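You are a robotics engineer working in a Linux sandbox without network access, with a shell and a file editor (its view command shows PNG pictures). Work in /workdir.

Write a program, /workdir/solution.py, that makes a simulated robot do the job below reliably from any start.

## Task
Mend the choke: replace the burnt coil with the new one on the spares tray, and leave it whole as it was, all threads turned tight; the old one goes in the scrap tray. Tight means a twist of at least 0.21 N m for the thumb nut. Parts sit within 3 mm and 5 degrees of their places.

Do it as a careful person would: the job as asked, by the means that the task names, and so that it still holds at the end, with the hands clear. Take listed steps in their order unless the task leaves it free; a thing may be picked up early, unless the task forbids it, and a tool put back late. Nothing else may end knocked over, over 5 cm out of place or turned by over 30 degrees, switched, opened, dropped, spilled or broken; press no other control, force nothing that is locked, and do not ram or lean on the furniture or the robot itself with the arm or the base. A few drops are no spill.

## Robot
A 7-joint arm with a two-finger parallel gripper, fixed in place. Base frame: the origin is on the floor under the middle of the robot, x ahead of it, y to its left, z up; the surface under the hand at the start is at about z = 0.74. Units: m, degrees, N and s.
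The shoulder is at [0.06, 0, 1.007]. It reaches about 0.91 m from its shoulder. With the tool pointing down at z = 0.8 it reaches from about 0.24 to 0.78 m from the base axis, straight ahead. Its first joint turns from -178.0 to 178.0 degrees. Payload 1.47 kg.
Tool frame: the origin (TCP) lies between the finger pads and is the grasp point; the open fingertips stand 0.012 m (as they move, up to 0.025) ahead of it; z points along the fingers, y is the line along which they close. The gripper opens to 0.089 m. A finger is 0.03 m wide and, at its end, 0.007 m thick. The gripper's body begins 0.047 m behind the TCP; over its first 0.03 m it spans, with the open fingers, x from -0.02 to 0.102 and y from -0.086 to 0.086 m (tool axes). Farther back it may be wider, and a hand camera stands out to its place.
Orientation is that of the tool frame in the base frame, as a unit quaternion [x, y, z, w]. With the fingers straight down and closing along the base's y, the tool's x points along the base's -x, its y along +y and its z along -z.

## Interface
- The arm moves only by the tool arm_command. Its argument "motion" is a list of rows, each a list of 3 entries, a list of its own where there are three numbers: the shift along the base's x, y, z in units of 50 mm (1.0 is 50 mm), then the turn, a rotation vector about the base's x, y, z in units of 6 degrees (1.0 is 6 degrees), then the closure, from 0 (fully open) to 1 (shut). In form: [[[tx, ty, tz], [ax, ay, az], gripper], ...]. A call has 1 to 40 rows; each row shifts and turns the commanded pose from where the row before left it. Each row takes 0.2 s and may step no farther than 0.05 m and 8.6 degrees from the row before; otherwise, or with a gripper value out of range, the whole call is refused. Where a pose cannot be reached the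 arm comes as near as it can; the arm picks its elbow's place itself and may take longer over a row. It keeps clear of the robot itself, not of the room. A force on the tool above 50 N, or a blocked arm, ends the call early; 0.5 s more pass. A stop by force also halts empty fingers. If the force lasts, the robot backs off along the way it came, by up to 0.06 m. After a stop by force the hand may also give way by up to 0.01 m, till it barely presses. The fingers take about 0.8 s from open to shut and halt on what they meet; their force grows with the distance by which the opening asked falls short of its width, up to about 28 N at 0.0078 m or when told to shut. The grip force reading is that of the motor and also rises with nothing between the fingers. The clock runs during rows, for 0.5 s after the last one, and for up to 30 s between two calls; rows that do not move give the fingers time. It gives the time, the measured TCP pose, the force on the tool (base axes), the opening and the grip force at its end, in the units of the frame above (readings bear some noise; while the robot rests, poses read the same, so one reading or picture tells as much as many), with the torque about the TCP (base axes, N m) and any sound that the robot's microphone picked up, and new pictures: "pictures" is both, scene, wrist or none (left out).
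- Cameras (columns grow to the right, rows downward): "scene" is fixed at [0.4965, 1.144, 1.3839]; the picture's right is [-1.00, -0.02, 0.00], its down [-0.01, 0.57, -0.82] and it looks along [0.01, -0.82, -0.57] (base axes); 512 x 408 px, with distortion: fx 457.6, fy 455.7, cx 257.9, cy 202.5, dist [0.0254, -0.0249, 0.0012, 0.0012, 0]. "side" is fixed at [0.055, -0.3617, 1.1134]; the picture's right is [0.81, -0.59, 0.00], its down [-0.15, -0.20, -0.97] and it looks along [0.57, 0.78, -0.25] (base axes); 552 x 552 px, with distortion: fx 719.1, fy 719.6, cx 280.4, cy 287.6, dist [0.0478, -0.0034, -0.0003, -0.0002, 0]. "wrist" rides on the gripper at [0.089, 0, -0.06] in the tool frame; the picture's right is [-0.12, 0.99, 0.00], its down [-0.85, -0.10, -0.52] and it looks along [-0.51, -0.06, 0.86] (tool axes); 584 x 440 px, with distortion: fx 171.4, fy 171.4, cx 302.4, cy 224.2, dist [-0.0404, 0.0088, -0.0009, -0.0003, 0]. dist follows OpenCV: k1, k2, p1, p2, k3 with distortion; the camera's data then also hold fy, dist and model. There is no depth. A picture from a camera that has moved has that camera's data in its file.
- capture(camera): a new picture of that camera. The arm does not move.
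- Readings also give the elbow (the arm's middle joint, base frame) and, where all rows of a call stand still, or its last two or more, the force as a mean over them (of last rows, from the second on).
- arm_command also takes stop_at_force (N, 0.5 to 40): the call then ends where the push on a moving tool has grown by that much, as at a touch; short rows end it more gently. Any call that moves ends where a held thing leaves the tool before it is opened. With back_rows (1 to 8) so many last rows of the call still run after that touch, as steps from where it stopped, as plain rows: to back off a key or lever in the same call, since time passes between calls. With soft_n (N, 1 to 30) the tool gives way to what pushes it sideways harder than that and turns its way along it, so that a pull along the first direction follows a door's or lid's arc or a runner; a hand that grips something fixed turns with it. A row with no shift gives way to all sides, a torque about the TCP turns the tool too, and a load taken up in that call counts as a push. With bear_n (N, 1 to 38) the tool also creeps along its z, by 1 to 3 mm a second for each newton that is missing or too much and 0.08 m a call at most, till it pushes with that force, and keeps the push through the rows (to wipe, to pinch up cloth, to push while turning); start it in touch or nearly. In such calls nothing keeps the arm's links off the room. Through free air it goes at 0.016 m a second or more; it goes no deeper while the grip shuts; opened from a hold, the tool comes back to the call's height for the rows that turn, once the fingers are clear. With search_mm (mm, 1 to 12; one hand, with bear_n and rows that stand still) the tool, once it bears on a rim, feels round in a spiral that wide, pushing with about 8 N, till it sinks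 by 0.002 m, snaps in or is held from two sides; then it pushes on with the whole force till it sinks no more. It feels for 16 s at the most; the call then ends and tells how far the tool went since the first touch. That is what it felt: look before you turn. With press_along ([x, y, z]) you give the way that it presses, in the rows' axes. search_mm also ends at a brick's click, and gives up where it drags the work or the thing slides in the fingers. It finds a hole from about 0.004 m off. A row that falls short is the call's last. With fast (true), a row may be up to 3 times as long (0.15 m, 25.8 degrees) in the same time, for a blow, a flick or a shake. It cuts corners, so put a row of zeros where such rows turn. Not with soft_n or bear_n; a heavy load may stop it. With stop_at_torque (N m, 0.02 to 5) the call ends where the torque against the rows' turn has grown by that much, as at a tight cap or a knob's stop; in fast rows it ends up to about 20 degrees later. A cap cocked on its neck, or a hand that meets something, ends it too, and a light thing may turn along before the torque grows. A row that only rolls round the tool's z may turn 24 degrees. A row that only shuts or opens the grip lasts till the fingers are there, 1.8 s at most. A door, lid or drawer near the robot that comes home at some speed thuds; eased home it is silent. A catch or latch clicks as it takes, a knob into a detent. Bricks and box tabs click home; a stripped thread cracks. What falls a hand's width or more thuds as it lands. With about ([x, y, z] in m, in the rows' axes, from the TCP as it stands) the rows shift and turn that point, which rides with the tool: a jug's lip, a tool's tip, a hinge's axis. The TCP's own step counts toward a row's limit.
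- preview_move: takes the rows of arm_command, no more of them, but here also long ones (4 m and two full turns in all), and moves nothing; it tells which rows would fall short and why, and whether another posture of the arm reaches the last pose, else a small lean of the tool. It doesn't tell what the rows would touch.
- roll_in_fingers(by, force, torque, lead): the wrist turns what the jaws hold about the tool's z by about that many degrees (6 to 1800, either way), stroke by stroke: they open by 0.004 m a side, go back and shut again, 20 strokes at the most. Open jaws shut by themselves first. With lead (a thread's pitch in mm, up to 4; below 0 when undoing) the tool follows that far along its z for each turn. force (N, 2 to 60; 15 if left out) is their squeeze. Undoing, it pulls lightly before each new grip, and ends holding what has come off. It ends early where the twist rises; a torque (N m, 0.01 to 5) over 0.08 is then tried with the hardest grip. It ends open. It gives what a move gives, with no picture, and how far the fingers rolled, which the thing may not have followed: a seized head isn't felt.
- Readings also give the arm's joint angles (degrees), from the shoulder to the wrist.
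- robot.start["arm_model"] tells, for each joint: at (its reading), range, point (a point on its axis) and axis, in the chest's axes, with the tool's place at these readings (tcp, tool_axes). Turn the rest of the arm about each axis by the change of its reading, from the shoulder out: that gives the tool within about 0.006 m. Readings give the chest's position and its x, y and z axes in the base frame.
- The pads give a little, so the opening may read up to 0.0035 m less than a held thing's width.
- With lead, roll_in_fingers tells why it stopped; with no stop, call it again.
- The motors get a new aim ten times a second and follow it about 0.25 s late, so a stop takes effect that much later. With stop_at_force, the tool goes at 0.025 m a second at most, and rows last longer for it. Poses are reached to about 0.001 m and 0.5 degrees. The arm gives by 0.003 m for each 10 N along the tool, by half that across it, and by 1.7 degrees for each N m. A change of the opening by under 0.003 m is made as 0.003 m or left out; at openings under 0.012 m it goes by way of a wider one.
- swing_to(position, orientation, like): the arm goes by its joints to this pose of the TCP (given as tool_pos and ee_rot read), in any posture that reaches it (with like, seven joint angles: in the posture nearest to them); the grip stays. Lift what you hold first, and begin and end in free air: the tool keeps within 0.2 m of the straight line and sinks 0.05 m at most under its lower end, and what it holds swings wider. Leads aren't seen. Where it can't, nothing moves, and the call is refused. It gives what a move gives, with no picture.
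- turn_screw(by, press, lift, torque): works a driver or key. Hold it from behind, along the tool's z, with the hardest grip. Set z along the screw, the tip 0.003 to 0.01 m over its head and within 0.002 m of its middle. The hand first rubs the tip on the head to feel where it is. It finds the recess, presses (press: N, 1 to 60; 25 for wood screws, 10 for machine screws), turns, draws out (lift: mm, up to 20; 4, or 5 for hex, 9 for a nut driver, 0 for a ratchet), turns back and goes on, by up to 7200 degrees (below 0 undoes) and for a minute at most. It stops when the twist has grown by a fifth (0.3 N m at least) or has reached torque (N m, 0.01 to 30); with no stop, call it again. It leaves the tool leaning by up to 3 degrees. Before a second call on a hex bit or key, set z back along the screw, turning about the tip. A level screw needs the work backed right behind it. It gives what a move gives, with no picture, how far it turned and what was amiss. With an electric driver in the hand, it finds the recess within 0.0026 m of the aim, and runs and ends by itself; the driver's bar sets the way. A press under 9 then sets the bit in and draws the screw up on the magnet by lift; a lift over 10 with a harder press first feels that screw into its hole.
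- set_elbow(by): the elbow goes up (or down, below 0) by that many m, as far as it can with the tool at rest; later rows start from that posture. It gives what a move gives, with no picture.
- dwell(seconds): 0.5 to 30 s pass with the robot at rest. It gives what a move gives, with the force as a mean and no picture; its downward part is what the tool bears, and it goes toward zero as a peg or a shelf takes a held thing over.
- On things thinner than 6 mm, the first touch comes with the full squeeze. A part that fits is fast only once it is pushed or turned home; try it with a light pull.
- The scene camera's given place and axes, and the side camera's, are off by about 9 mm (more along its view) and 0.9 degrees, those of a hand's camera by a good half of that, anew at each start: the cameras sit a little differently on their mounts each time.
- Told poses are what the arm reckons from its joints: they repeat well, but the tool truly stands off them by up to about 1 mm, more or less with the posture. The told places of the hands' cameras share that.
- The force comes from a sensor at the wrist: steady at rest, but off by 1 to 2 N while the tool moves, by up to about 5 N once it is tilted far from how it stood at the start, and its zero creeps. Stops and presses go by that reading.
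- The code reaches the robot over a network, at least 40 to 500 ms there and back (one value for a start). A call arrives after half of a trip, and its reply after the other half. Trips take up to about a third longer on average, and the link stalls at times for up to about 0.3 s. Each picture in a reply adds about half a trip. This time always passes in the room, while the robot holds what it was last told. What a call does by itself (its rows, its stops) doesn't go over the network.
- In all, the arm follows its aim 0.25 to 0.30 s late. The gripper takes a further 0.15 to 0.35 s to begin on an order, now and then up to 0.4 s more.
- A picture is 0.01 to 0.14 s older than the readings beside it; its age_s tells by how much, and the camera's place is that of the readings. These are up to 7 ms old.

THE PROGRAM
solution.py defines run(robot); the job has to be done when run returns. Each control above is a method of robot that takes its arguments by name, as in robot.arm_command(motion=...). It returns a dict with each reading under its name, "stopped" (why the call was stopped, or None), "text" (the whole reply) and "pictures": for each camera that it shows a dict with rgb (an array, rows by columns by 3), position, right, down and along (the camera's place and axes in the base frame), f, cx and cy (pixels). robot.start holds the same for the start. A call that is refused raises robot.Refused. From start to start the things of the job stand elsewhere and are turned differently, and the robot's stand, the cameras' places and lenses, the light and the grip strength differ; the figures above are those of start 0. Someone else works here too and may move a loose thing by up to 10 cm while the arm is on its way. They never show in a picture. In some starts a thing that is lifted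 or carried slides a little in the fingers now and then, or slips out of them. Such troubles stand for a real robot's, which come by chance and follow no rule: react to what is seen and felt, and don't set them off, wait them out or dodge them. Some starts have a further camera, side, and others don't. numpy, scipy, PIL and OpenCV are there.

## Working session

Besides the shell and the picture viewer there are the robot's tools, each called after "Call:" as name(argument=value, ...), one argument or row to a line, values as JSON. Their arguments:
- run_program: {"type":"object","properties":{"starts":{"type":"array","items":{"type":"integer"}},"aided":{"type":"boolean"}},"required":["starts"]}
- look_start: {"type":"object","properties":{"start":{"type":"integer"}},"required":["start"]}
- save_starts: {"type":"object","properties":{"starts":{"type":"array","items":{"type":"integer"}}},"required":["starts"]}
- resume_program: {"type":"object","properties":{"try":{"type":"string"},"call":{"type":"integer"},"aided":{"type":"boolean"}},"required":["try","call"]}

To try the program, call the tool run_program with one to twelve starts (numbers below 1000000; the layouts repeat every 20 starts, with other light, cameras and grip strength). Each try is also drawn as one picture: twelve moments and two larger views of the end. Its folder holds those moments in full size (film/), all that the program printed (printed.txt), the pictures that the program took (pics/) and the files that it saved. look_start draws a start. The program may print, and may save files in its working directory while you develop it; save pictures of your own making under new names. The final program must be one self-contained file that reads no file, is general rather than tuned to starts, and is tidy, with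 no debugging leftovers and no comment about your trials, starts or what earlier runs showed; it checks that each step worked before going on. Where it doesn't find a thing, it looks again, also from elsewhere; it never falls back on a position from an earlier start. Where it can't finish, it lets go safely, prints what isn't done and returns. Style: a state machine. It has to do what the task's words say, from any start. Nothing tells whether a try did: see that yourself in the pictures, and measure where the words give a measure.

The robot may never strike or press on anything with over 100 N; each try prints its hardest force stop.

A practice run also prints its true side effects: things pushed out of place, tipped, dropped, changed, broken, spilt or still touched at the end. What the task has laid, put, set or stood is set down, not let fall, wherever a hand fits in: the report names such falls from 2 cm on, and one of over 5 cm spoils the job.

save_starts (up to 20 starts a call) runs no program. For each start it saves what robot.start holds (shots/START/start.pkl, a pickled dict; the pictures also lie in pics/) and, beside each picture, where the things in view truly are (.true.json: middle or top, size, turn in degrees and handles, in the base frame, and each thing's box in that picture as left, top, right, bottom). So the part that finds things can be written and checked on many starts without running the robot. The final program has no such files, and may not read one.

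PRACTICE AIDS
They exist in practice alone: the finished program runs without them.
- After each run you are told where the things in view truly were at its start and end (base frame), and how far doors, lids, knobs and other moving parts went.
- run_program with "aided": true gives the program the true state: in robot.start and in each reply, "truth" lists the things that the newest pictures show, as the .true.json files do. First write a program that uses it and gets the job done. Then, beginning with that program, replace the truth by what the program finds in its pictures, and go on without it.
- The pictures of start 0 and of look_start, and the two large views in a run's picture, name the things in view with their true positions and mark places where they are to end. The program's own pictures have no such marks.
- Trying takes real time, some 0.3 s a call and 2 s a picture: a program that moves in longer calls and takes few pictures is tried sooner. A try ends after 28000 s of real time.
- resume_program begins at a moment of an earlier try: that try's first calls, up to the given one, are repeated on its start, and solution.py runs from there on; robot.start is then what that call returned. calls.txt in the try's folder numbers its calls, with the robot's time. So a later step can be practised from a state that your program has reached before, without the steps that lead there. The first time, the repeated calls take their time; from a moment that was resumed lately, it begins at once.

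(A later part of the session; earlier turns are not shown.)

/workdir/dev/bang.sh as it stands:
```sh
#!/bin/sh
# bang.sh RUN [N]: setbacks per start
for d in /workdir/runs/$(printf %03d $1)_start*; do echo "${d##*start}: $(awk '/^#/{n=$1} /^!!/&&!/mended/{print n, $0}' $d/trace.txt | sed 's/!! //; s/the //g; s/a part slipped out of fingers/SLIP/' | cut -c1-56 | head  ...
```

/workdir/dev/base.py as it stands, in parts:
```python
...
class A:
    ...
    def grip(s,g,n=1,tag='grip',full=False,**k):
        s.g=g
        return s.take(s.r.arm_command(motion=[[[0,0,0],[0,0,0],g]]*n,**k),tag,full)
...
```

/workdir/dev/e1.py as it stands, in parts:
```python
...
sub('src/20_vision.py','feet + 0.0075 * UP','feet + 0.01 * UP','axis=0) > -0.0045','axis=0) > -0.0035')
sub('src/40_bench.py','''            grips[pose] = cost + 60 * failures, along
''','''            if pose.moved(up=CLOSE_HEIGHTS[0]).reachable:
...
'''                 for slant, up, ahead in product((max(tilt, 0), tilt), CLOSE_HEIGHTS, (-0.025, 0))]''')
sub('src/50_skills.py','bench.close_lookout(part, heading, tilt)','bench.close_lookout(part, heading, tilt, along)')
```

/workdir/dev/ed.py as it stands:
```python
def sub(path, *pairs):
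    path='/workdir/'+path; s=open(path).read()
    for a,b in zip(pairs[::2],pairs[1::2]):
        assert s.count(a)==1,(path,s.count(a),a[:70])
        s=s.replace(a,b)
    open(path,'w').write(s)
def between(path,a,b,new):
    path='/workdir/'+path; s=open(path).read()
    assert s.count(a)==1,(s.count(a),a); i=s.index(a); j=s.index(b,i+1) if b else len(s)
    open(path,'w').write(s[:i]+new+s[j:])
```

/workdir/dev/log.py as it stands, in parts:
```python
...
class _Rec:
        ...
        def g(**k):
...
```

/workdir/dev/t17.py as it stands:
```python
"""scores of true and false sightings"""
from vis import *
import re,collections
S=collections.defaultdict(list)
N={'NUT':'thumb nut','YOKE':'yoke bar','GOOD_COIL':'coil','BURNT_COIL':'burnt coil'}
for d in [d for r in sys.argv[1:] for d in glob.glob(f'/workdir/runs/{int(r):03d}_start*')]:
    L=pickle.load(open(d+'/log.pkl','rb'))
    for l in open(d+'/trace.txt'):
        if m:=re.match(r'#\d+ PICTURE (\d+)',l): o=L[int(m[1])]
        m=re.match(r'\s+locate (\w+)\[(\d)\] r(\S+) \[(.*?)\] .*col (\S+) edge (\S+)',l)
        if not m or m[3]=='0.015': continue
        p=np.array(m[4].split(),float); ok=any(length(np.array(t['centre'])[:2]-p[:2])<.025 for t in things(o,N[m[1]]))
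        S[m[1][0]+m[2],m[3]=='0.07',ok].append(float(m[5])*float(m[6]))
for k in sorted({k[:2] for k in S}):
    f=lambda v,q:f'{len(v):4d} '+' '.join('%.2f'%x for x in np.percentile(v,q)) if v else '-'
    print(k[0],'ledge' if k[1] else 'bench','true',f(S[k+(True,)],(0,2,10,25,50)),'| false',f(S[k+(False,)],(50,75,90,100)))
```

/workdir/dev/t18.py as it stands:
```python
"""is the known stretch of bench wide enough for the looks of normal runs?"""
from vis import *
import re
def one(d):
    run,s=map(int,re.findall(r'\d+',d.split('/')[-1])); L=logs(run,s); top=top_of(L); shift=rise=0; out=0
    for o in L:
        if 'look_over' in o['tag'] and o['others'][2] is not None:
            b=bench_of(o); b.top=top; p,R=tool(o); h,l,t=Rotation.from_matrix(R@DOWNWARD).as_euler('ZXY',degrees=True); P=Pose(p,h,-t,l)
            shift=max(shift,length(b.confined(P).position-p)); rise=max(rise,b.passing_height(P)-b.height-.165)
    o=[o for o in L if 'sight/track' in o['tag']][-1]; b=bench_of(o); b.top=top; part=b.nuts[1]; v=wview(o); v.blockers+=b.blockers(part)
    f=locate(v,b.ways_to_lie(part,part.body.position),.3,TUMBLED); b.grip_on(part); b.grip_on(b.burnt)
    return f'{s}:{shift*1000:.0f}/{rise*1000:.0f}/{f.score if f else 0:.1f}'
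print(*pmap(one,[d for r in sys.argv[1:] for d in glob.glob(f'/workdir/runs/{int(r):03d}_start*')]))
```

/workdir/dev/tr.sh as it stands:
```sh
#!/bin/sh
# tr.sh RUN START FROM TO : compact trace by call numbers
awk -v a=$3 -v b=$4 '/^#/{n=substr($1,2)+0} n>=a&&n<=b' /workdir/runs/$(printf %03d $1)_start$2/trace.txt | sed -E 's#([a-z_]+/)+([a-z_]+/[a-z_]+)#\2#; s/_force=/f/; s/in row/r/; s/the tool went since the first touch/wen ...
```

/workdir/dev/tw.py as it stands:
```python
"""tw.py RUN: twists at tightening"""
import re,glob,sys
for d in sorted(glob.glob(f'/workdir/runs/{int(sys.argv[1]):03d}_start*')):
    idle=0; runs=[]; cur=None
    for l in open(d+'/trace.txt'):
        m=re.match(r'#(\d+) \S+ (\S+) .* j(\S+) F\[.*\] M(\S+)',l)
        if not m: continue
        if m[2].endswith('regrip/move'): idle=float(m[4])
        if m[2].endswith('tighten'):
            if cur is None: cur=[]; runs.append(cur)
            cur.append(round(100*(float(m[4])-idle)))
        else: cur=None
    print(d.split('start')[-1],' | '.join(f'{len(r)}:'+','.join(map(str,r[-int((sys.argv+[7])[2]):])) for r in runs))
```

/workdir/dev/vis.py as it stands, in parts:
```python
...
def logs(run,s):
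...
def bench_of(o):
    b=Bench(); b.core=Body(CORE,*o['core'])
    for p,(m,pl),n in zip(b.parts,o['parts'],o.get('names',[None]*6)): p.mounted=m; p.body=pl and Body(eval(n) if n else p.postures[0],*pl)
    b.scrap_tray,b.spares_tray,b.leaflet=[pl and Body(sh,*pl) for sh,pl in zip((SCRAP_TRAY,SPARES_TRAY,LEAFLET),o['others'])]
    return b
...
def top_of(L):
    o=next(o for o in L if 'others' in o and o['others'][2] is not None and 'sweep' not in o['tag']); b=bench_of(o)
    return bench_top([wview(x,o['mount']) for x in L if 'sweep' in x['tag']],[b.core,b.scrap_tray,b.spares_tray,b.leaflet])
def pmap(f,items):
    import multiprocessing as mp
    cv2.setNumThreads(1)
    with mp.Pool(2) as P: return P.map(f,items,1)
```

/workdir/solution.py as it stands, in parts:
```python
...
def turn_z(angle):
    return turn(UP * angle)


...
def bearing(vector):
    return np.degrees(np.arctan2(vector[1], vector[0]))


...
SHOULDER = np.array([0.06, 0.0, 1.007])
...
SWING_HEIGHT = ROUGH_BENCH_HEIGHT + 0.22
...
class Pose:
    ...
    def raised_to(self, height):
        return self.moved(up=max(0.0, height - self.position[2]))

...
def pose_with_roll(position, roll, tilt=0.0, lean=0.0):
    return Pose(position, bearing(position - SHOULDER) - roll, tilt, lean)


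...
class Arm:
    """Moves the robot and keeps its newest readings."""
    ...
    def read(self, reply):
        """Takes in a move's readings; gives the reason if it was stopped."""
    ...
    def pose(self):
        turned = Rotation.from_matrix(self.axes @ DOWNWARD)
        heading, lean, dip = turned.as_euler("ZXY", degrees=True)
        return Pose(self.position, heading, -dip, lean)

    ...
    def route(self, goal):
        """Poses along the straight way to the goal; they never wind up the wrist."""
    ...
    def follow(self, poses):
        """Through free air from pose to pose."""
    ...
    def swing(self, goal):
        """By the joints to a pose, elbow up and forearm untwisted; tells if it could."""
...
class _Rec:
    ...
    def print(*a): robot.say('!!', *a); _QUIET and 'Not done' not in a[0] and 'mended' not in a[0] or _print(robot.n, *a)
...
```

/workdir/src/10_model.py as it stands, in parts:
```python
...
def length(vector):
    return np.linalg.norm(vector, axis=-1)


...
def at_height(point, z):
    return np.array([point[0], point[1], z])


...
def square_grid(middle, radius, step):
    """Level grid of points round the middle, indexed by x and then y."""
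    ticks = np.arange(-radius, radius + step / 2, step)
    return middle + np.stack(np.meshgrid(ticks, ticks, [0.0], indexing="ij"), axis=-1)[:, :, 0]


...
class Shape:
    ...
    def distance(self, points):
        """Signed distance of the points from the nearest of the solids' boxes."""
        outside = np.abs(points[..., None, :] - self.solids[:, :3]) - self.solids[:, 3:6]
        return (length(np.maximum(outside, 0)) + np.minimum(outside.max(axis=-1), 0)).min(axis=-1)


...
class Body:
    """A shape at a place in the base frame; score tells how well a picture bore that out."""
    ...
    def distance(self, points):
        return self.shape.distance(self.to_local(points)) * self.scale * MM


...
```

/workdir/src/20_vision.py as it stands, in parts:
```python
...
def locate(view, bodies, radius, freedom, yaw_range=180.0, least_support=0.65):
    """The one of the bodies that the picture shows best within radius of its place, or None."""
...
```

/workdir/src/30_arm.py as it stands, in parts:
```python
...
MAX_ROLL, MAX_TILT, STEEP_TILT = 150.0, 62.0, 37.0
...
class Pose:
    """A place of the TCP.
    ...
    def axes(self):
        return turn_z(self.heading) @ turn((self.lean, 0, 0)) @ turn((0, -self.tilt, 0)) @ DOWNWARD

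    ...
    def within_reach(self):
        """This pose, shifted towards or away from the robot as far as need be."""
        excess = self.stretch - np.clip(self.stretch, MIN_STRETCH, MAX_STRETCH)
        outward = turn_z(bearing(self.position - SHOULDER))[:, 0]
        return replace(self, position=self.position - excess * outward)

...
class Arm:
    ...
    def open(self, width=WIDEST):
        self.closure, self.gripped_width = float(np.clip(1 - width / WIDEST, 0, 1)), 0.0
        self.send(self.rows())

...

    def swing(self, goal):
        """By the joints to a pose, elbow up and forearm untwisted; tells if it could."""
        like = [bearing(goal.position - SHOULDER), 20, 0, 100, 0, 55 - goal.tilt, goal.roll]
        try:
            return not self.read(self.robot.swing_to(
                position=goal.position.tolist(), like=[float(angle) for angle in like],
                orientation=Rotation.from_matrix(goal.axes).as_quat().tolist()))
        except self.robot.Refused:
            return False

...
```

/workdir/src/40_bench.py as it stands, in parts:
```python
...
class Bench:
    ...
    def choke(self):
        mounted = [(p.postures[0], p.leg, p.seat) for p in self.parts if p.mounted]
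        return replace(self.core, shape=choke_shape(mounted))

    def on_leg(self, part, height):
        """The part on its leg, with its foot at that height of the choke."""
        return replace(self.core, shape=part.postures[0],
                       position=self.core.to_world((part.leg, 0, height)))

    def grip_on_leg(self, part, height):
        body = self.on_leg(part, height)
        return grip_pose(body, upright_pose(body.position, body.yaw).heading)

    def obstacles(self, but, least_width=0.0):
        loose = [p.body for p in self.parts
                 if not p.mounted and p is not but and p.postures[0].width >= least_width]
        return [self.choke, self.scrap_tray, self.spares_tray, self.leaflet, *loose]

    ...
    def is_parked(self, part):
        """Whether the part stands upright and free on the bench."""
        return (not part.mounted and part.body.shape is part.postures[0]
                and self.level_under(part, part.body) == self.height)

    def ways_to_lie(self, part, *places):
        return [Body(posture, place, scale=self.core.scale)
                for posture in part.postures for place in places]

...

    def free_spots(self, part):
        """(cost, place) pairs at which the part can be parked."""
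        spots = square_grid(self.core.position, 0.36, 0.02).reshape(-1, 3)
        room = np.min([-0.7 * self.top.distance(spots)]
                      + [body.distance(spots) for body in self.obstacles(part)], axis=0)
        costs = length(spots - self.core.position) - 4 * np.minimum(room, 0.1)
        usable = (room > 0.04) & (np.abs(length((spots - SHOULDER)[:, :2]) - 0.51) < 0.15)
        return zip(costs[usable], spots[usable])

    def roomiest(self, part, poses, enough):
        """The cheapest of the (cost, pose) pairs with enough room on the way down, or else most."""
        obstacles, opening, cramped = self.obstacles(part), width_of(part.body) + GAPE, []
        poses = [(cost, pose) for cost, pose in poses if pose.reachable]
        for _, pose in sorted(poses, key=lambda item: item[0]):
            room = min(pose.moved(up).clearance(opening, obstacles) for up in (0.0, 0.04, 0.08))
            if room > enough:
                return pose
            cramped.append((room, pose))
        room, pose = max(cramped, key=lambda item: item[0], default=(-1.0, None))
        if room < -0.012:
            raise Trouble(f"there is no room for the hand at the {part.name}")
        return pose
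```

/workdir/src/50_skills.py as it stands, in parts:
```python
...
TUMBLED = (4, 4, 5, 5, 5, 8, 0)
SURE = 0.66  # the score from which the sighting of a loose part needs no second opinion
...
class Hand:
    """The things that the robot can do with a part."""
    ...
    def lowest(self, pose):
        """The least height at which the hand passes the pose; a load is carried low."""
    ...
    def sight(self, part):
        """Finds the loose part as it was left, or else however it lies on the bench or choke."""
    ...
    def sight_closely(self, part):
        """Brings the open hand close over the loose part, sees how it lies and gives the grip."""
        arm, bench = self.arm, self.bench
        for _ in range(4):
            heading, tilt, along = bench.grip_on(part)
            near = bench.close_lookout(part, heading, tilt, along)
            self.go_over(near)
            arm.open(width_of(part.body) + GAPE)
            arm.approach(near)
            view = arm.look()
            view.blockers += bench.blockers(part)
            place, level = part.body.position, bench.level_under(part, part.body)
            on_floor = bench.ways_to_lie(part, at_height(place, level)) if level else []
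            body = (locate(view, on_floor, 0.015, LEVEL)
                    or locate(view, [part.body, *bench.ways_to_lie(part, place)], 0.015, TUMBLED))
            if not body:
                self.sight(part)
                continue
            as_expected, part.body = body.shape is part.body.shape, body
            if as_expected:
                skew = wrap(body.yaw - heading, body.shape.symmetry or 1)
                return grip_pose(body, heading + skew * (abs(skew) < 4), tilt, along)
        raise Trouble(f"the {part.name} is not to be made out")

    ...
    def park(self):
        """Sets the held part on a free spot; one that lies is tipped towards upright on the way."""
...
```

```bash
cd /workdir && cat > dev/posture.py <<'EOF'

def run(robot):
    arm = Arm.__new__(Arm); arm.robot = robot; arm.closure = 0.5; arm.gripped_width = 0; arm.read(robot.start)
    def say(t): print(t, np.round(arm.position, 2).tolist(), np.round(arm.joints).astype(int).tolist())
    say('start'); arm.follow([arm.pose.raised_to(SWING_HEIGHT)]); say('up')
    goal = arm.pose
    try:
        like = [bearing(goal.position - SHOULDER), 20, 0, 100, 0, 55, goal.roll]
        o = robot.swing_to(position=goal.position.tolist(), like=[float(a) for a in like], orientation=Rotation.from_matrix(goal.axes).as_quat().tolist())
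        print(o['clock'] - robot.start['clock'], o['text'][:150]); arm.read(o)
    except robot.Refused as e: print('refused', e)
    say('swung')
    near = pose_with_roll(SHOULDER + turn_z(bearing(goal.position - SHOULDER)) @ (.36, 0, -.04), 0)
    arm.follow(arm.route(near)); say('near')
    o = robot.set_elbow(by=0.2); arm.read(o); say('elbow')
    print(arm.swing(near)); say('swung')
    arm.follow(arm.route(goal)); say('back')
EOF
cat src/*.py dev/posture.py > solution.py
```

```text
(no output)
```

Call:
resume_program(
  try="030_start102",
  call=274,
)

```text
start 102: the program ran to its end; ended at 554 s after 6 calls; force stops 0; side effects: none; picture: runs/031_start102/film.png
truly, at the start (base frame, m): choke core middle [0.466, 0.372, 0.801], turned -139.0 degrees; coil middle [0.58, 0.636, 0.774], turned 76.0 degrees; coil middle [0.44, 0.35, 0.799], turned -139.0 degrees; yoke bar middle [0.466, 0.372, 0.834], turned -139.0 degrees; thumb nut middle [0.491, 0.395, 0.85], turned -139.0 degrees; thumb nut middle [0.44, 0.35, 0.85], turned -139.0 degrees; burnt coil middle [0.491, 0.395, 0.799], turned -139.0 degrees; scrap tray top [0.569, -0.006, 0.751], turned -86.0 degrees
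truly, at the end (base frame, m): choke core middle [0.466, 0.373, 0.801], turned -139.0 degrees; coil middle [0.491, 0.395, 0.798], turned 41.0 degrees; coil middle [0.44, 0.35, 0.798], turned -139.0 degrees; yoke bar middle [0.446, 0.514, 0.755], turned -128.0 degrees; thumb nut middle [0.594, 0.322, 0.754], turned -19.0 degrees; thumb nut middle [0.526, 0.233, 0.754], turned 8.0 degrees; burnt coil middle [0.571, -0.005, 0.774], turned -176.0 degrees; scrap tray top [0.569, -0.006, 0.751], turned -86.0 degrees; spares tray middle [0.591, 0.655, 0.752], turned -85.0 degrees; leaflet middle [0.786, 0.259, 0.883], turned -91.0 degrees
start [0.49, 0.42, 0.91] [175, -70, -89, 82, -70, 94, -60]
up [0.49, 0.42, 0.94] [175, -65, -90, 81, -66, 93, -61]
4.900000000000091 clock: 544.2
tool_pos: [0.4914, 0.4222, 0.9369]
ee_rot: [0.358, 0.934, 0.003, 0.002]
wrist_force: [-0.2, -0.1, -0.6]
moment: [0.04, -0.02, 0.02]
grip_
swung [0.49, 0.42, 0.94] [42, 27, 3, 86, -2, 67, -92]
near [0.32, 0.25, 0.97] [41, -22, 3, 138, 1, 63, -1]
elbow [0.32, 0.25, 0.97] [41, -21, 3, 138, 1, 63, -1]
True
swung [0.32, 0.25, 0.97] [41, -21, 3, 138, 1, 63, -1]
back [0.49, 0.42, 0.94] [43, 27, 2, 86, -2, 67, -93]
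```

```bash
cd /workdir/dev && cat > e2.py <<'EOF'
from ed import *
between('src/30_arm.py','    def swing(self, goal):',None,'''    def swing_over(self, goal):
        """By the joints to high over a pose, elbow up and forearm untwisted; tells if it could."""
        self.follow([self.pose.raised_to(SWING_HEIGHT)])
        goal = goal.raised_to(SWING_HEIGHT).within_reach()
        like = [bearing(goal.position - SHOULDER), 20, 0, 100, 0, 55 - goal.tilt, goal.roll]
        try:
            return not self.read(self.robot.swing_to(
                position=goal.position.tolist(), like=[float(angle) for angle in like],
                orientation=Rotation.from_matrix(goal.axes).as_quat().tolist()))
        except self.robot.Refused:
            return False

    def travel(self, goal, lowest):
        """To any pose; lowest gives the least height at which the hand may pass a pose.

        With a steeply tilted hand the arm swings, as a straight move can turn the forearm over.
        It also swings when the way has wound its first joint up.
        """
        route = self.route(goal)
        heights = ndimage.maximum_filter1d([lowest(pose) for pose in route], 3)
        route = [pose.raised_to(height) for pose, height in zip(route, heights)]
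        awkward = max(self.pose.tilt, goal.tilt) > STEEP_TILT or abs(self.joints[4]) > 100
        self.follow(route[-1:] if awkward and self.swing_over(goal) else route)
        if abs(self.joints[0]) > 145 and self.swing_over(goal):
            self.follow(route[-1:])
''')
sub('src/40_bench.py','''        """Whether the part stands upright and free on the bench."""
        return (not part.mounted and part.body.shape is part.postures[0]
''','''        """Whether the part has been seen to stand upright and free on the bench."""
        return (not part.mounted and part.body.score > 0 and part.body.shape is part.postures[0]
''')
between('src/40_bench.py','    def free_spots(self, part):','    def roomiest(','''    def free_spots(self, part):
        """(cost, place) pairs for parking the part; it is best not carried across the choke."""
        spots = square_grid(self.core.position, 0.36, 0.02).reshape(-1, 3)
        room = np.min([-0.7 * self.top.distance(spots)]
                      + [body.distance(spots) for body in self.obstacles(part)], axis=0)
        ways = np.linspace(at_height(part.body.position, self.height), spots, 30)
        across = (self.core.distance(ways) < 0.015).mean(axis=0)
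        costs = length(spots - ways[0]) * (1 + 3 * across) - 4 * np.minimum(room, 0.1)
        usable = (room > 0.04) & (np.abs(length((spots - SHOULDER)[:, :2]) - 0.51) < 0.15)
        return zip(costs[usable], spots[usable])

''')
EOF
python3 e2.py; cat > t23.py <<'EOF'
"""parking spots: logged and newly planned"""
from vis import *
import re,types
def over(b,p,q):
    w=np.linspace(at_height(p,b.height),q,200); return (b.core.distance(w)<.015).mean()*length(w[0]-w[-1])
def one(d):
    run,s=map(int,re.findall(r'\d+',d.split('/')[-1])); L=logs(run,s); top=top_of(L)
    o=next(o for o in L if 'scrap_burnt' in o['tag']); old=bench_of(o); b=bench_of(o); b.top=top
    for p in b.nuts+[b.yoke]: p.mounted=True
    out=[]
    for p,q in zip(b.nuts+[b.yoke],old.nuts+[old.yoke]):
        p.body=b.on_leg(p,p.seat); p.mounted=False; g=b.grip_on_leg(p,p.seat); start=p.body.position
        h=Hand(types.SimpleNamespace(pose=g,roll=-140 if p in b.nuts else g.roll),b); h.held=p; h.hold=Body(p.body.shape,(start-g.position)@g.axes,Pose(g.position,0,0).axes.T,b.core.scale)
        res=[]; h.set_down=res.append; h.park(); spot=at_height(res[0].position,b.height)
        room=min(x.distance(spot) for x in b.obstacles(p)); p.body=Body(p.body.shape,spot,turn_z(res[0].heading),b.core.scale)
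        out.append([over(b,start,q.body.position),over(b,start,spot),length((start-q.body.position)[:2]),length((start-spot)[:2]),room,-top.distance(q.body.position),-top.distance(spot)])
    return out
R=np.array(pmap(one,[d for r in sys.argv[1:] for d in glob.glob(f'/workdir/runs/{int(r):03d}_start*')]))*1000
print('over old/new, way old/new, room, edge old/new'); print(R.mean(axis=0).round()); print(R.min(axis=0).round()); print(R.max(axis=0).round())
EOF
python3 t23.py 23 29
```

```text
Traceback (most recent call last):
  File "/workdir/dev/t23.py", line 18, in <module>
    R=np.array(pmap(one,[d for r in sys.argv[1:] for d in glob.glob(f'/workdir/runs/{int(r):03d}_start*')]))*1000
      ~~~~~~~~^^^^^^^^^^^^^^^^^^^^^^^^^^^^^^^^^^^^^^^^^^^^^^^^^^^^^^^^^^^^^^^^^^^^^^^^^^^^^^^^^^^^^^^^^^^^^^
ValueError: setting an array element with a sequence. The requested array has an inhomogeneous shape after 1 dimensions. The detected shape was (24,) + inhomogeneous part.
```

```bash
cd /workdir/dev && python3 t23.py 23 30
```

```text
over old/new, way old/new, room, edge old/new
[[ 77.  59. 165. 142.  95. 208. 190.]
 [ 76.  60. 167. 151.  90. 181. 202.]
 [ 71.  67. 162. 178.  82. 158. 171.]]
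[[ 55.  54. 129. 112.  72. 125. 101.]
 [ 53.  52.  71. 122.  57.  99. 111.]
 [ 58.  58. 121. 122.  66.  75. 104.]]
[[136.  66. 221. 169. 110. 327. 316.]
 [133.  76. 237. 237. 103. 273. 286.]
 [ 98.  95. 272. 321. 102. 299. 288.]]
```

```bash
cd /workdir/dev && python3 t17.py 29 30; python3 ev.py 30 107 385 420 14; ./tr.sh 30 107 404 408 150; python3 ev.py 30 109 218 290 24
```

```text
B0 bench true   52 0.76 0.79 0.81 0.82 0.85 | false -
B1 bench true   36 0.65 0.66 0.68 0.74 0.78 | false -
G0 bench true  126 0.53 0.67 0.73 0.78 0.83 | false   38 0.78 0.84 0.86 0.94
G0 ledge true    8 0.39 0.39 0.42 0.46 0.48 | false   17 0.54 0.57 0.59 0.61
G1 bench true   76 0.43 0.61 0.74 0.79 0.81 | false    2 0.88 0.90 0.91 0.92
N0 bench true  406 0.45 0.51 0.53 0.78 1.00 | false  109 1.00 1.00 1.00 1.00
N0 ledge true   19 0.46 0.50 0.58 0.63 0.66 | false    5 0.64 0.69 0.71 0.72
N1 bench true   60 0.44 0.53 0.64 0.70 0.85 | false  207 0.56 0.65 0.72 0.99
N1 ledge true  122 0.38 0.40 0.46 0.51 0.59 | false   89 0.64 0.70 0.74 0.79
N2 bench true    8 0.88 0.88 0.89 0.90 0.92 | false   13 0.86 0.89 0.93 0.95
N2 ledge true    1 0.50 0.50 0.50 0.50 0.50 | false -
Y0 bench true  154 0.51 0.76 0.82 0.89 0.94 | false   21 0.91 0.94 0.97 0.99
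Y0 ledge true - | false   18 0.43 0.47 0.49 0.55
Y1 bench true    4 0.87 0.88 0.89 0.90 0.92 | false    4 0.60 0.60 0.61 0.61
Y1 ledge true - | false   21 0.50 0.54 0.58 0.60
[107] #385 release 313,-445,868 h-89 t0 w39 | #391 feel_top 312,-446,880 h-126 t0 F[-0.4,0.4,1.1] | #394 feel_top 312,-446,880 h-126 t0 F[-0.3,0.6,1.0] | #399 N0 r.02 235,-335,732 y73 1.00/.97 | #403 N0 r.015 235,-335,732 y-0 1.00/1.00 | #407 shut 234,-335,761 h-70 t0 w0 | !!not shut squarely on thumb nut | #413 N0 r.3 309,-301,731 y-5 1.00/1.00 | #415 N0 r.02 308,-301,731 y-5 1.00/.99 | #419 N0 r.015 309,-301,732 y0 1.00/1.00
#404 t870.8 approach/move 12 f6 p[.2349,-.334,.7608] h-70.2 t.2,.0 j2 F[-.1,.3,.6] M.0 w.0521 g0 
#405 t871.8 approach/move 1 f6 p[.2346,-.3347,.761] h-69.6 t.2,.0 j1 F[-.3,.4,.7] M.0 w.0521 g0 
#406 t873.2 tare/rest 3  p[.2345,-.3347,.761] h-69.6 t.2,.0 j1 F[-.3,.4,.7] M.0 w.0521 g0 
#407 t875.1 shut/open 1  p[.2345,-.3347,.761] h-69.6 t.2,.0 j1 F[-.3,.4,.7] M.0 w.0 g15 
!! FIT_NUTS: the fingers did not shut squarely on the thumb nut
#408 t876.5 recover/open 1  p[.2345,-.3347,.761] h-69.6 t.2,.0 j1 F[-.2,.4,.7] M.0 w.0101 g0 
[109] #220 shut -10,654,798 h118 t-0 w52 | !! a part slipped out of fingers | #222 release 279,329,834 h78 t-0 w61 | #228 G0 r.3 234,380,741 y0 .88/.94 | #230 G0 r.02 234,381,741 y0 .87/.94 | #234 G0 r.015 234,381,740 y0 .87/.94 | #239 shut 234,381,793 h90 t0 w52 | !! a part slipped out of fingers | #241 release 262,401,912 h102 t-0 w61 | #247 G1 r.3 252,368,741 y41 .99/.91 | #249 G1 r.02 252,367,741 y39 .93/.94 | #253 near-NONE | #253 near-NONE | #257 G1 r.3 206,451,742 y41 .57/.94 | #259 G1 r.3 206,452,740 y42 .69/1.00 | #261 G1 r.02 206,452,740 y41 .92/.91 | #265 G1 r.015 206,452,740 y41 .97/.93 | #268 shut 204,450,782 h-139 t-15 w52 | #278 release 150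,433,780 h78 t62 w57 | #283 G0 r.02 154,450,740 y78 .88/.82 | #287 G0 r.02 154,450,740 y78 .88/.94
```

```bash
cd /workdir/dev && cat > e3.py <<'EOF'
from ed import *
sub('src/50_skills.py','''        """Brings the open hand close over the loose part, sees how it lies and gives the grip."""
        arm, bench = self.arm, self.bench
        for _ in range(4):
''','''        """Brings the open hand close over the loose part, sees how it lies and gives the grip.

        If it is not made out from there, a sure sighting from above that repeats has to do.
        """
        arm, bench, confirmed = self.arm, self.bench, None
        for _ in range(4):
''','''                    or locate(view, [part.body, *bench.ways_to_lie(part, place)], 0.015, TUMBLED))
            if not body:
                self.sight(part)
                continue
''','''                    or locate(view, [part.body, *bench.ways_to_lie(part, place)], 0.015, TUMBLED)
                    or confirmed)
            if not body:
                self.sight(part)
                if part.body.score > SURE and length(part.body.position - place) < 0.005:
                    confirmed = part.body
                continue
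''')
EOF
python3 e3.py; cd ..; dev/mk.sh dev dev/quiet.py && awk 'length>100' src/*.py; grep -n 'swing' src/*.py | cut -c1-120; cd dev; python3 t18.py 23
```

```text
1743 solution.py
src/10_model.py:347:    """How far the fingertips stand ahead of the TCP; the fingers swing on links."""
src/30_arm.py:30:    heading is the bearing of the hand's camera side; tilt swings the fingers
src/30_arm.py:31:    that way, and lean swings them to the left of it.
src/30_arm.py:216:    def swing_over(self, goal):
src/30_arm.py:222:            return not self.read(self.robot.swing_to(
src/30_arm.py:231:        With a steeply tilted hand the arm swings, as a straight move can turn the forearm over.
src/30_arm.py:232:        It also swings when the way has wound its first joint up.
src/30_arm.py:238:        self.follow(route[-1:] if awkward and self.swing_over(goal) else route)
src/30_arm.py:239:        if abs(self.joints[0]) > 145 and self.swing_over(goal):
47:0/0/1.0 49:0/0/1.0 46:0/0/1.0 41:0/0/1.0 45:0/0/1.0 40:0/0/1.0 51:0/0/1.0 44:0/0/1.0 50:0/0/1.0 48:0/0/1.0 42:0/0/1.0 43:0/0/1.0
```

Call:
run_program(
  starts=[102,104,105,112,113,114,115,116,117,118,119,120],
  aided=true,
)

```text
start 102: the program ran to its end; ended at 1099 s after 578 calls; force stops 0; side effects: none; picture: runs/032_start102/film.png
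truly, at the start (base frame, m): choke core middle [0.466, 0.372, 0.801], turned -139.0 degrees; coil middle [0.58, 0.636, 0.774], turned 76.0 degrees; coil middle [0.44, 0.35, 0.799], turned -139.0 degrees; yoke bar middle [0.466, 0.372, 0.834], turned -139.0 degrees; thumb nut middle [0.491, 0.395, 0.85], turned -139.0 degrees; thumb nut middle [0.44, 0.35, 0.85], turned -139.0 degrees; burnt coil middle [0.491, 0.395, 0.799], turned -139.0 degrees; scrap tray top [0.569, -0.006, 0.751], turned -86.0 degrees
truly, at the end (base frame, m): choke core middle [0.466, 0.373, 0.801], turned -138.0 degrees; coil middle [0.491, 0.395, 0.798], turned 42.0 degrees; coil middle [0.44, 0.35, 0.798], turned -138.0 degrees; yoke bar middle [0.466, 0.373, 0.834], turned -139.0 degrees; thumb nut middle [0.491, 0.395, 0.85], turned 55.0 degrees; thumb nut middle [0.44, 0.35, 0.85], turned 33.0 degrees; burnt coil middle [0.571, -0.004, 0.774], turned -176.0 degrees; scrap tray top [0.569, -0.006, 0.751], turned -86.0 degrees; leaflet middle [0.786, 0.259, 0.883], turned -91.0 degrees; spares tray middle [0.591, 0.655, 0.752], turned -85.0 degrees
578 The choke is mended.

start 104: the program ran to its end; ended at 1089 s after 557 calls; force stops 0; side effects: none; picture: runs/032_start104/film.png
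truly, at the start (base frame, m): choke core middle [0.435, 0.394, 0.8], turned -95.0 degrees; coil middle [0.439, 0.43, 0.798], turned -95.0 degrees; coil middle [0.46, 0.634, 0.772], turned -61.0 degrees; yoke bar middle [0.435, 0.394, 0.836], turned -95.0 degrees; thumb nut middle [0.439, 0.429, 0.852], turned -95.0 degrees; thumb nut middle [0.432, 0.359, 0.852], turned -95.0 degrees; burnt coil middle [0.432, 0.358, 0.798], turned -95.0 degrees; scrap tray top [0.413, 0.074, 0.747], turned -101.0 degrees
truly, at the end (base frame, m): choke core middle [0.435, 0.394, 0.8], turned -95.0 degrees; coil middle [0.439, 0.429, 0.798], turned -95.0 degrees; coil middle [0.432, 0.359, 0.798], turned -5.0 degrees; yoke bar middle [0.435, 0.394, 0.835], turned -95.0 degrees; thumb nut middle [0.439, 0.429, 0.852], turned -17.0 degrees; thumb nut middle [0.432, 0.359, 0.852], turned -22.0 degrees; burnt coil middle [0.415, 0.076, 0.771], turned 169.0 degrees; scrap tray top [0.413, 0.074, 0.747], turned -101.0 degrees; spares tray middle [0.473, 0.629, 0.749], turned -81.0 degrees; leaflet middle [0.729, 0.314, 0.886], turned -84.0 degrees; scrap tray middle [0.413, 0.074, 0.757], turned -101.0 degrees
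557 The choke is mended.

start 105: the program ran to its end; ended at 1240 s after 632 calls; force stops 0; side effects: none; picture: runs/032_start105/film.png
truly, at the start (base frame, m): choke core middle [0.497, 0.228, 0.791], turned -105.0 degrees; coil middle [0.507, 0.262, 0.789], turned -105.0 degrees; coil middle [0.526, 0.626, 0.763], turned 44.0 degrees; yoke bar middle [0.497, 0.228, 0.827], turned -105.0 degrees; thumb nut middle [0.507, 0.262, 0.843], turned -105.0 degrees; thumb nut middle [0.488, 0.193, 0.843], turned -105.0 degrees; burnt coil middle [0.488, 0.193, 0.789], turned -105.0 degrees; scrap tray top [0.574, 0.039, 0.739], turned -87.0 degrees; scrap tray middle [0.574, 0.039, 0.749], turned -87.0 degrees
truly, at the end (base frame, m): choke core middle [0.497, 0.227, 0.791], turned -105.0 degrees; coil middle [0.506, 0.262, 0.789], turned -105.0 degrees; coil middle [0.488, 0.193, 0.789], turned 75.0 degrees; yoke bar middle [0.497, 0.228, 0.827], turned -105.0 degrees; thumb nut middle [0.506, 0.262, 0.843], turned 62.0 degrees; thumb nut middle [0.488, 0.193, 0.843], turned -118.0 degrees; burnt coil middle [0.576, 0.022, 0.763], turned -176.0 degrees; scrap tray top [0.576, 0.02, 0.739], turned -87.0 degrees; scrap tray middle [0.576, 0.02, 0.749], turned -87.0 degrees
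632 The choke is mended.

start 112: the program ran to its end; ended at 964 s after 513 calls; force stops 0; side effects: none; picture: runs/032_start112/film.png
truly, at the start (base frame, m): choke core middle [0.319, 0.534, 0.8], turned -8.0 degrees; coil middle [0.285, 0.539, 0.798], turned -8.0 degrees; coil middle [0.118, 0.658, 0.773], turned 17.0 degrees; yoke bar middle [0.319, 0.534, 0.834], turned -8.0 degrees; thumb nut middle [0.285, 0.539, 0.85], turned -8.0 degrees; thumb nut middle [0.353, 0.529, 0.85], turned -8.0 degrees; burnt coil middle [0.353, 0.529, 0.798], turned -8.0 degrees; scrap tray top [0.393, 0.382, 0.749], turned 88.0 degrees; spares tray middle [0.101, 0.657, 0.751], turned -59.0 degrees
truly, at the end (base frame, m): choke core middle [0.319, 0.534, 0.8], turned -8.0 degrees; coil middle [0.285, 0.538, 0.798], turned -8.0 degrees; coil middle [0.353, 0.529, 0.798], turned -98.0 degrees; yoke bar middle [0.32, 0.533, 0.834], turned -8.0 degrees; thumb nut middle [0.285, 0.538, 0.85], turned 22.0 degrees; thumb nut middle [0.353, 0.529, 0.85], turned 29.0 degrees; burnt coil middle [0.393, 0.385, 0.772], turned 89.0 degrees; scrap tray top [0.393, 0.382, 0.749], turned 88.0 degrees; scrap tray middle [0.393, 0.382, 0.758], turned 88.0 degrees; leaflet middle [0.564, 0.667, 0.878], turned -39.0 degrees; spares tray middle [0.101, 0.657, 0.751], turned -59.0 degrees
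513 The choke is mended.

start 113: the program ran to its end; ended at 962 s after 503 calls; force stops 0; side effects: none; picture: runs/032_start113/film.png
truly, at the start (base frame, m): choke core middle [0.536, 0.383, 0.801], turned -75.0 degrees; coil middle [0.527, 0.416, 0.799], turned -75.0 degrees; coil middle [0.442, 0.748, 0.774], turned 128.0 degrees; yoke bar middle [0.536, 0.383, 0.835], turned -75.0 degrees; thumb nut middle [0.527, 0.416, 0.851], turned -75.0 degrees; thumb nut middle [0.545, 0.351, 0.851], turned -75.0 degrees; burnt coil middle [0.545, 0.35, 0.799], turned -75.0 degrees; scrap tray top [0.623, 0.12, 0.752], turned -85.0 degrees; scrap tray middle [0.623, 0.12, 0.762], turned -85.0 degrees
truly, at the end (base frame, m): choke core middle [0.536, 0.383, 0.801], turned -75.0 degrees; coil middle [0.528, 0.416, 0.799], turned -75.0 degrees; coil middle [0.545, 0.351, 0.799], turned -165.0 degrees; yoke bar middle [0.537, 0.383, 0.835], turned -75.0 degrees; thumb nut middle [0.528, 0.416, 0.851], turned -3.0 degrees; thumb nut middle [0.545, 0.351, 0.851], turned 38.0 degrees; burnt coil middle [0.623, 0.118, 0.775], turned -174.0 degrees; scrap tray top [0.623, 0.12, 0.752], turned -85.0 degrees; leaflet middle [0.832, 0.317, 0.889], turned -97.0 degrees; scrap tray middle [0.623, 0.12, 0.762], turned -85.0 degrees
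503 The choke is mended.

start 114: the program ran to its end; ended at 1016 s after 486 calls; force stops 0; side effects: none; picture: runs/032_start114/film.png
truly, at the start (base frame, m): choke core middle [0.521, 0.433, 0.804], turned -154.0 degrees; coil middle [0.514, 0.647, 0.776], turned -178.0 degrees; coil middle [0.49, 0.418, 0.802], turned -154.0 degrees; yoke bar middle [0.521, 0.433, 0.839], turned -154.0 degrees; thumb nut middle [0.553, 0.449, 0.855], turned -154.0 degrees; thumb nut middle [0.49, 0.418, 0.855], turned -154.0 degrees; burnt coil middle [0.553, 0.449, 0.802], turned -154.0 degrees; scrap tray top [0.5, 0.129, 0.752], turned -109.0 degrees
truly, at the end (base frame, m): choke core middle [0.522, 0.434, 0.804], turned -154.0 degrees; coil middle [0.553, 0.449, 0.802], turned 116.0 degrees; coil middle [0.491, 0.418, 0.802], turned -154.0 degrees; yoke bar middle [0.521, 0.433, 0.839], turned -154.0 degrees; thumb nut middle [0.553, 0.449, 0.855], turned -125.0 degrees; thumb nut middle [0.491, 0.418, 0.855], turned -123.0 degrees; burnt coil middle [0.502, 0.13, 0.776], turned 161.0 degrees; scrap tray top [0.5, 0.129, 0.752], turned -109.0 degrees; leaflet middle [0.809, 0.366, 0.891], turned -96.0 degrees; spares tray middle [0.505, 0.64, 0.753], turned -82.0 degrees; scrap tray middle [0.5, 0.129, 0.762], turned -109.0 degrees
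486 The choke is mended.

start 115: the program ran to its end; ended at 1078 s after 533 calls; force stops 0; side effects: none; picture: runs/032_start115/film.png
truly, at the start (base frame, m): choke core middle [0.355, 0.432, 0.808], turned -114.0 degrees; coil middle [0.444, 0.768, 0.778], turned 51.0 degrees; coil middle [0.341, 0.398, 0.805], turned -114.0 degrees; yoke bar middle [0.355, 0.432, 0.844], turned -114.0 degrees; thumb nut middle [0.37, 0.465, 0.861], turned -114.0 degrees; thumb nut middle [0.341, 0.399, 0.861], turned -114.0 degrees; burnt coil middle [0.37, 0.465, 0.805], turned -114.0 degrees; scrap tray top [0.435, 0.16, 0.754], turned -98.0 degrees
truly, at the end (base frame, m): choke core middle [0.355, 0.432, 0.808], turned -114.0 degrees; coil middle [0.37, 0.465, 0.805], turned 66.0 degrees; coil middle [0.341, 0.399, 0.805], turned -114.0 degrees; yoke bar middle [0.355, 0.432, 0.844], turned -113.0 degrees; thumb nut middle [0.37, 0.465, 0.861], turned 54.0 degrees; thumb nut middle [0.341, 0.399, 0.861], turned 110.0 degrees; burnt coil middle [0.438, 0.161, 0.779], turned 171.0 degrees; scrap tray top [0.435, 0.16, 0.754], turned -98.0 degrees; scrap tray middle [0.435, 0.16, 0.764], turned -98.0 degrees; spares tray middle [0.414, 0.761, 0.755], turned -138.0 degrees
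533 The choke is mended.

start 116: the program ran to its end; ended at 1172 s after 521 calls; force stops 0; side effects: none; picture: runs/032_start116/film.png
truly, at the start (base frame, m): choke core middle [0.548, 0.413, 0.797], turned -151.0 degrees; coil middle [0.543, 0.649, 0.768], turned 22.0 degrees; coil middle [0.516, 0.396, 0.794], turned -151.0 degrees; yoke bar middle [0.548, 0.413, 0.833], turned -151.0 degrees; thumb nut middle [0.58, 0.431, 0.85], turned -151.0 degrees; thumb nut middle [0.517, 0.396, 0.85], turned -151.0 degrees; burnt coil middle [0.58, 0.431, 0.794], turned -151.0 degrees; scrap tray top [0.614, 0.042, 0.743], turned -98.0 degrees; scrap tray middle [0.614, 0.042, 0.754], turned -98.0 degrees
truly, at the end (base frame, m): choke core middle [0.548, 0.413, 0.797], turned -151.0 degrees; coil middle [0.58, 0.431, 0.794], turned -61.0 degrees; coil middle [0.517, 0.396, 0.794], turned -151.0 degrees; yoke bar middle [0.548, 0.412, 0.833], turned -151.0 degrees; thumb nut middle [0.58, 0.43, 0.85], turned 7.0 degrees; thumb nut middle [0.517, 0.396, 0.85], turned 9.0 degrees; burnt coil middle [0.612, 0.042, 0.768], turned 170.0 degrees; scrap tray top [0.614, 0.042, 0.743], turned -98.0 degrees; leaflet middle [0.793, 0.374, 0.876], turned -89.0 degrees; spares tray middle [0.52, 0.655, 0.744], turned -88.0 degrees; scrap tray middle [0.614, 0.042, 0.754], turned -98.0 degrees
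521 The choke is mended.

start 117: the program ran to its end; ended at 1059 s after 499 calls; force stops 0; side effects: none; picture: runs/032_start117/film.png
truly, at the start (base frame, m): choke core middle [0.507, 0.315, 0.801], turned -55.0 degrees; coil middle [0.583, 0.651, 0.774], turned -165.0 degrees; coil middle [0.527, 0.287, 0.799], turned -55.0 degrees; yoke bar middle [0.507, 0.315, 0.836], turned -55.0 degrees; thumb nut middle [0.487, 0.343, 0.852], turned -55.0 degrees; thumb nut middle [0.526, 0.288, 0.852], turned -55.0 degrees; burnt coil middle [0.487, 0.343, 0.799], turned -55.0 degrees; scrap tray top [0.482, 0.082, 0.751], turned -89.0 degrees; scrap tray middle [0.482, 0.082, 0.762], turned -89.0 degrees
truly, at the end (base frame, m): choke core middle [0.506, 0.315, 0.801], turned -55.0 degrees; coil middle [0.487, 0.343, 0.799], turned -55.0 degrees; coil middle [0.526, 0.288, 0.799], turned -55.0 degrees; yoke bar middle [0.506, 0.316, 0.836], turned -54.0 degrees; thumb nut middle [0.487, 0.343, 0.852], turned -178.0 degrees; thumb nut middle [0.526, 0.288, 0.852], turned 6.0 degrees; burnt coil middle [0.483, 0.082, 0.774], turned -179.0 degrees; scrap tray top [0.482, 0.082, 0.751], turned -89.0 degrees; scrap tray middle [0.482, 0.082, 0.762], turned -89.0 degrees
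499 The choke is mended.

start 118: the program ran to its end; ended at 895 s after 463 calls; force stops 0; side effects: none; picture: runs/032_start118/film.png
truly, at the start (base frame, m): choke core middle [0.479, 0.483, 0.794], turned -52.0 degrees; coil middle [0.489, 0.68, 0.765], turned 114.0 degrees; coil middle [0.501, 0.454, 0.792], turned -52.0 degrees; yoke bar middle [0.479, 0.483, 0.831], turned -52.0 degrees; thumb nut middle [0.457, 0.512, 0.848], turned -52.0 degrees; thumb nut middle [0.501, 0.454, 0.848], turned -52.0 degrees; burnt coil middle [0.457, 0.512, 0.792], turned -52.0 degrees; scrap tray top [0.406, 0.28, 0.741], turned 105.0 degrees; scrap tray middle [0.406, 0.28, 0.751], turned 105.0 degrees; leaflet middle [0.791, 0.33, 0.875], turned -84.0 degrees
truly, at the end (base frame, m): choke core middle [0.479, 0.483, 0.794], turned -52.0 degrees; coil middle [0.456, 0.511, 0.792], turned -142.0 degrees; coil middle [0.501, 0.454, 0.792], turned -52.0 degrees; yoke bar middle [0.479, 0.483, 0.831], turned -52.0 degrees; thumb nut middle [0.456, 0.511, 0.848], turned 101.0 degrees; thumb nut middle [0.501, 0.454, 0.848], turned 82.0 degrees; burnt coil middle [0.407, 0.279, 0.765], turned -165.0 degrees; scrap tray top [0.406, 0.28, 0.741], turned 105.0 degrees; scrap tray middle [0.406, 0.28, 0.751], turned 105.0 degrees; spares tray middle [0.496, 0.69, 0.742], turned -80.0 degrees; leaflet middle [0.791, 0.33, 0.875], turned -84.0 degrees
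463 The choke is mended.

start 119: the program ran to its end; ended at 1145 s after 553 calls; force stops 0; side effects: none; picture: runs/032_start119/film.png
truly, at the start (base frame, m): choke core middle [0.286, 0.513, 0.8], turned -43.0 degrees; coil middle [0.26, 0.537, 0.797], turned -43.0 degrees; coil middle [0.02, 0.688, 0.771], turned 6.0 degrees; yoke bar middle [0.286, 0.513, 0.835], turned -43.0 degrees; thumb nut middle [0.26, 0.537, 0.852], turned -43.0 degrees; thumb nut middle [0.312, 0.489, 0.852], turned -43.0 degrees; burnt coil middle [0.313, 0.489, 0.797], turned -43.0 degrees; scrap tray top [0.558, 0.194, 0.747], turned -40.0 degrees; scrap tray middle [0.558, 0.194, 0.756], turned -40.0 degrees
truly, at the end (base frame, m): choke core middle [0.286, 0.513, 0.8], turned -43.0 degrees; coil middle [0.26, 0.537, 0.797], turned -43.0 degrees; coil middle [0.312, 0.489, 0.797], turned 47.0 degrees; yoke bar middle [0.287, 0.513, 0.835], turned -43.0 degrees; thumb nut middle [0.26, 0.537, 0.852], turned 54.0 degrees; thumb nut middle [0.312, 0.489, 0.852], turned 54.0 degrees; burnt coil middle [0.56, 0.192, 0.771], turned -132.0 degrees; scrap tray top [0.558, 0.193, 0.747], turned -40.0 degrees; leaflet middle [0.574, 0.556, 0.879], turned -52.0 degrees; spares tray middle [0.04, 0.691, 0.748], turned -41.0 degrees
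553 The choke is mended.

start 120: the program ran to its end; ended at 920 s after 436 calls; force stops 0; side effects: none; picture: runs/032_start120/film.png
truly, at the start (base frame, m): choke core middle [0.608, 0.352, 0.799], turned -33.0 degrees; coil middle [0.577, 0.372, 0.797], turned -33.0 degrees; coil middle [0.493, 0.652, 0.77], turned 68.0 degrees; yoke bar middle [0.608, 0.352, 0.836], turned -33.0 degrees; thumb nut middle [0.577, 0.372, 0.854], turned -33.0 degrees; thumb nut middle [0.639, 0.332, 0.854], turned -33.0 degrees; burnt coil middle [0.639, 0.331, 0.797], turned -33.0 degrees; scrap tray top [0.566, 0.101, 0.744], turned -90.0 degrees
truly, at the end (base frame, m): choke core middle [0.608, 0.352, 0.799], turned -33.0 degrees; coil middle [0.577, 0.372, 0.797], turned -33.0 degrees; coil middle [0.638, 0.331, 0.797], turned -33.0 degrees; yoke bar middle [0.607, 0.352, 0.836], turned -34.0 degrees; thumb nut middle [0.577, 0.372, 0.854], turned 128.0 degrees; thumb nut middle [0.639, 0.331, 0.854], turned -89.0 degrees; burnt coil middle [0.567, 0.1, 0.769], turned 0.0 degrees; scrap tray top [0.566, 0.101, 0.744], turned -90.0 degrees; scrap tray middle [0.566, 0.101, 0.753], turned -90.0 degrees; leaflet middle [0.91, 0.314, 0.873], turned -106.0 degrees
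436 The choke is mended.
```

```bash
cd /workdir/dev; cp -r ../src src_run032; ./bang.sh 32 9; python3 tw.py 32 | cut -c1-150; cat > t24.py <<'EOF'
"""feelers per thread_on, strokes per nut, swings for J1, peak force"""
import sys,re,glob
for d in sorted(glob.glob(f'/workdir/runs/{int(sys.argv[1]):03d}_start*')):
    T=open(d+'/trace.txt').read(); c=lambda p:len(re.findall(p,T))
    F=max(sum(float(x)**2 for x in m.split(','))**.5 for m in re.findall(r' F\[(.*?)\]',T))
    print(d.split('start')[-1],'feel',[c(k+r'/fit/thread_on/tare') for k in ('coil','yoke','nuts')],'strokes',c('unscrew/spin'),c('screw_down/spin'),'none',c(r'CHOKE r\S+ NONE'),c(r'r0.015 NONE'),'F%.0f'%F,end=' | ')
EOF
python3 t24.py 32; echo; python3 t24.py 30
```

```text
102: #236 FIT_NEW_COIL: SLIP|
104: #183 REMOVE_YOKE: SLIP|
105: #167 REMOVE_NUTS: SLIP|#317 FIT_YOKE: SLIP|#370 FIT_NUTS: SLIP|#492 FIT_NUTS: SLIP|
112: 
113: 
114: 
115: #239 FIT_NEW_COIL: SLIP|#287 FIT_NEW_COIL: SLIP|
116: #86 REMOVE_NUTS: SLIP|#193 REMOVE_YOKE: SLIP|
117: 
118: #377 FIT_NUTS: fingers did not shut squarely on thumb nu|
119: 
120: 
102 20:11,10,-2,-4,20,39,33 | 23:4,24,29,18,25,15,16
104 16:15,9,8,3,-1,-13,32 | 20:1,-8,14,27,24,9,16 | 23:-11,23,28,20,26,12,6
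105 23:10,7,0,12,33,24,20 | 23:10,6,-3,21,31,24,24
112 12:13,7,10,6,-2,18,32 | 23:7,0,-8,27,31,24,21
113 8:20,6,11,2,7,19,38 | 23:7,5,24,41,26,25,24 | 6:1,8,22,23,39,42
114 4:16,24,37,33 | 3:23,35,35
115 9:23,11,14,2,-3,30,32 | 3:25,32,50
116 9:13,16,15,3,0,18,35 | 9:27,13,11,5,8,-14,33
117 5:18,28,21,47,36 | 4:28,36,31,32
118 10:18,15,5,-7,20,34,48 | 6:1,6,15,25,38,33
119 10:25,21,25,23,6,1,4 | 23:28,24,15,11,7,-5,14 | 11:24,21,14,11,7,-2,21 | 20:8,8,5,-5,21,34,33
120 4:26,31,47,34 | 2:40,38
102 feel [1, 1, 2] strokes 18 18 none 0 2 F5 | 104 feel [1, 1, 2] strokes 18 19 none 0 0 F5 | 105 feel [1, 1, 2] strokes 18 18 none 0 0 F5 | 112 feel [1, 3, 2] strokes 16 16 none 0 0 F4 | 113 feel [1, 1, 2] strokes 16 17 none 0 0 F5 | 114 feel [1, 1, 2] strokes 18 18 none 0 0 F4 | 115 feel [1, 1, 2] strokes 18 18 none 1 0 F4 | 116 feel [1, 1, 2] strokes 16 16 none 1 2 F6 | 117 feel [1, 1, 2] strokes 18 18 none 0 2 F4 | 118 feel [1, 1, 2] strokes 14 14 none 0 0 F5 | 119 feel [1, 1, 2] strokes 18 20 none 0 0 F5 | 120 feel [1, 1, 2] strokes 14 14 none 0 0 F5 | 
100 feel [1, 1, 2] strokes 14 14 none 0 2 F5 | 101 feel [1, 1, 2] strokes 14 14 none 0 0 F5 | 102 feel [1, 0, 0] strokes 18 0 none 0 0 F4 | 103 feel [1, 1, 2] strokes 14 14 none 0 0 F5 | 104 feel [0, 0, 0] strokes 18 0 none 0 28 F4 | 105 feel [1, 1, 1] strokes 18 9 none 0 5 F12 | 106 feel [1, 1, 2] strokes 18 18 none 0 0 F4 | 107 feel [1, 1, 2] strokes 18 18 none 1 0 F4 | 108 feel [1, 1, 2] strokes 16 16 none 0 0 F4 | 109 feel [1, 1, 2] strokes 16 17 none 0 2 F5 | 110 feel [1, 1, 2] strokes 14 14 none 0 2 F4 | 111 feel [1, 1, 2] strokes 18 18 none 0 0 F5 | 
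```

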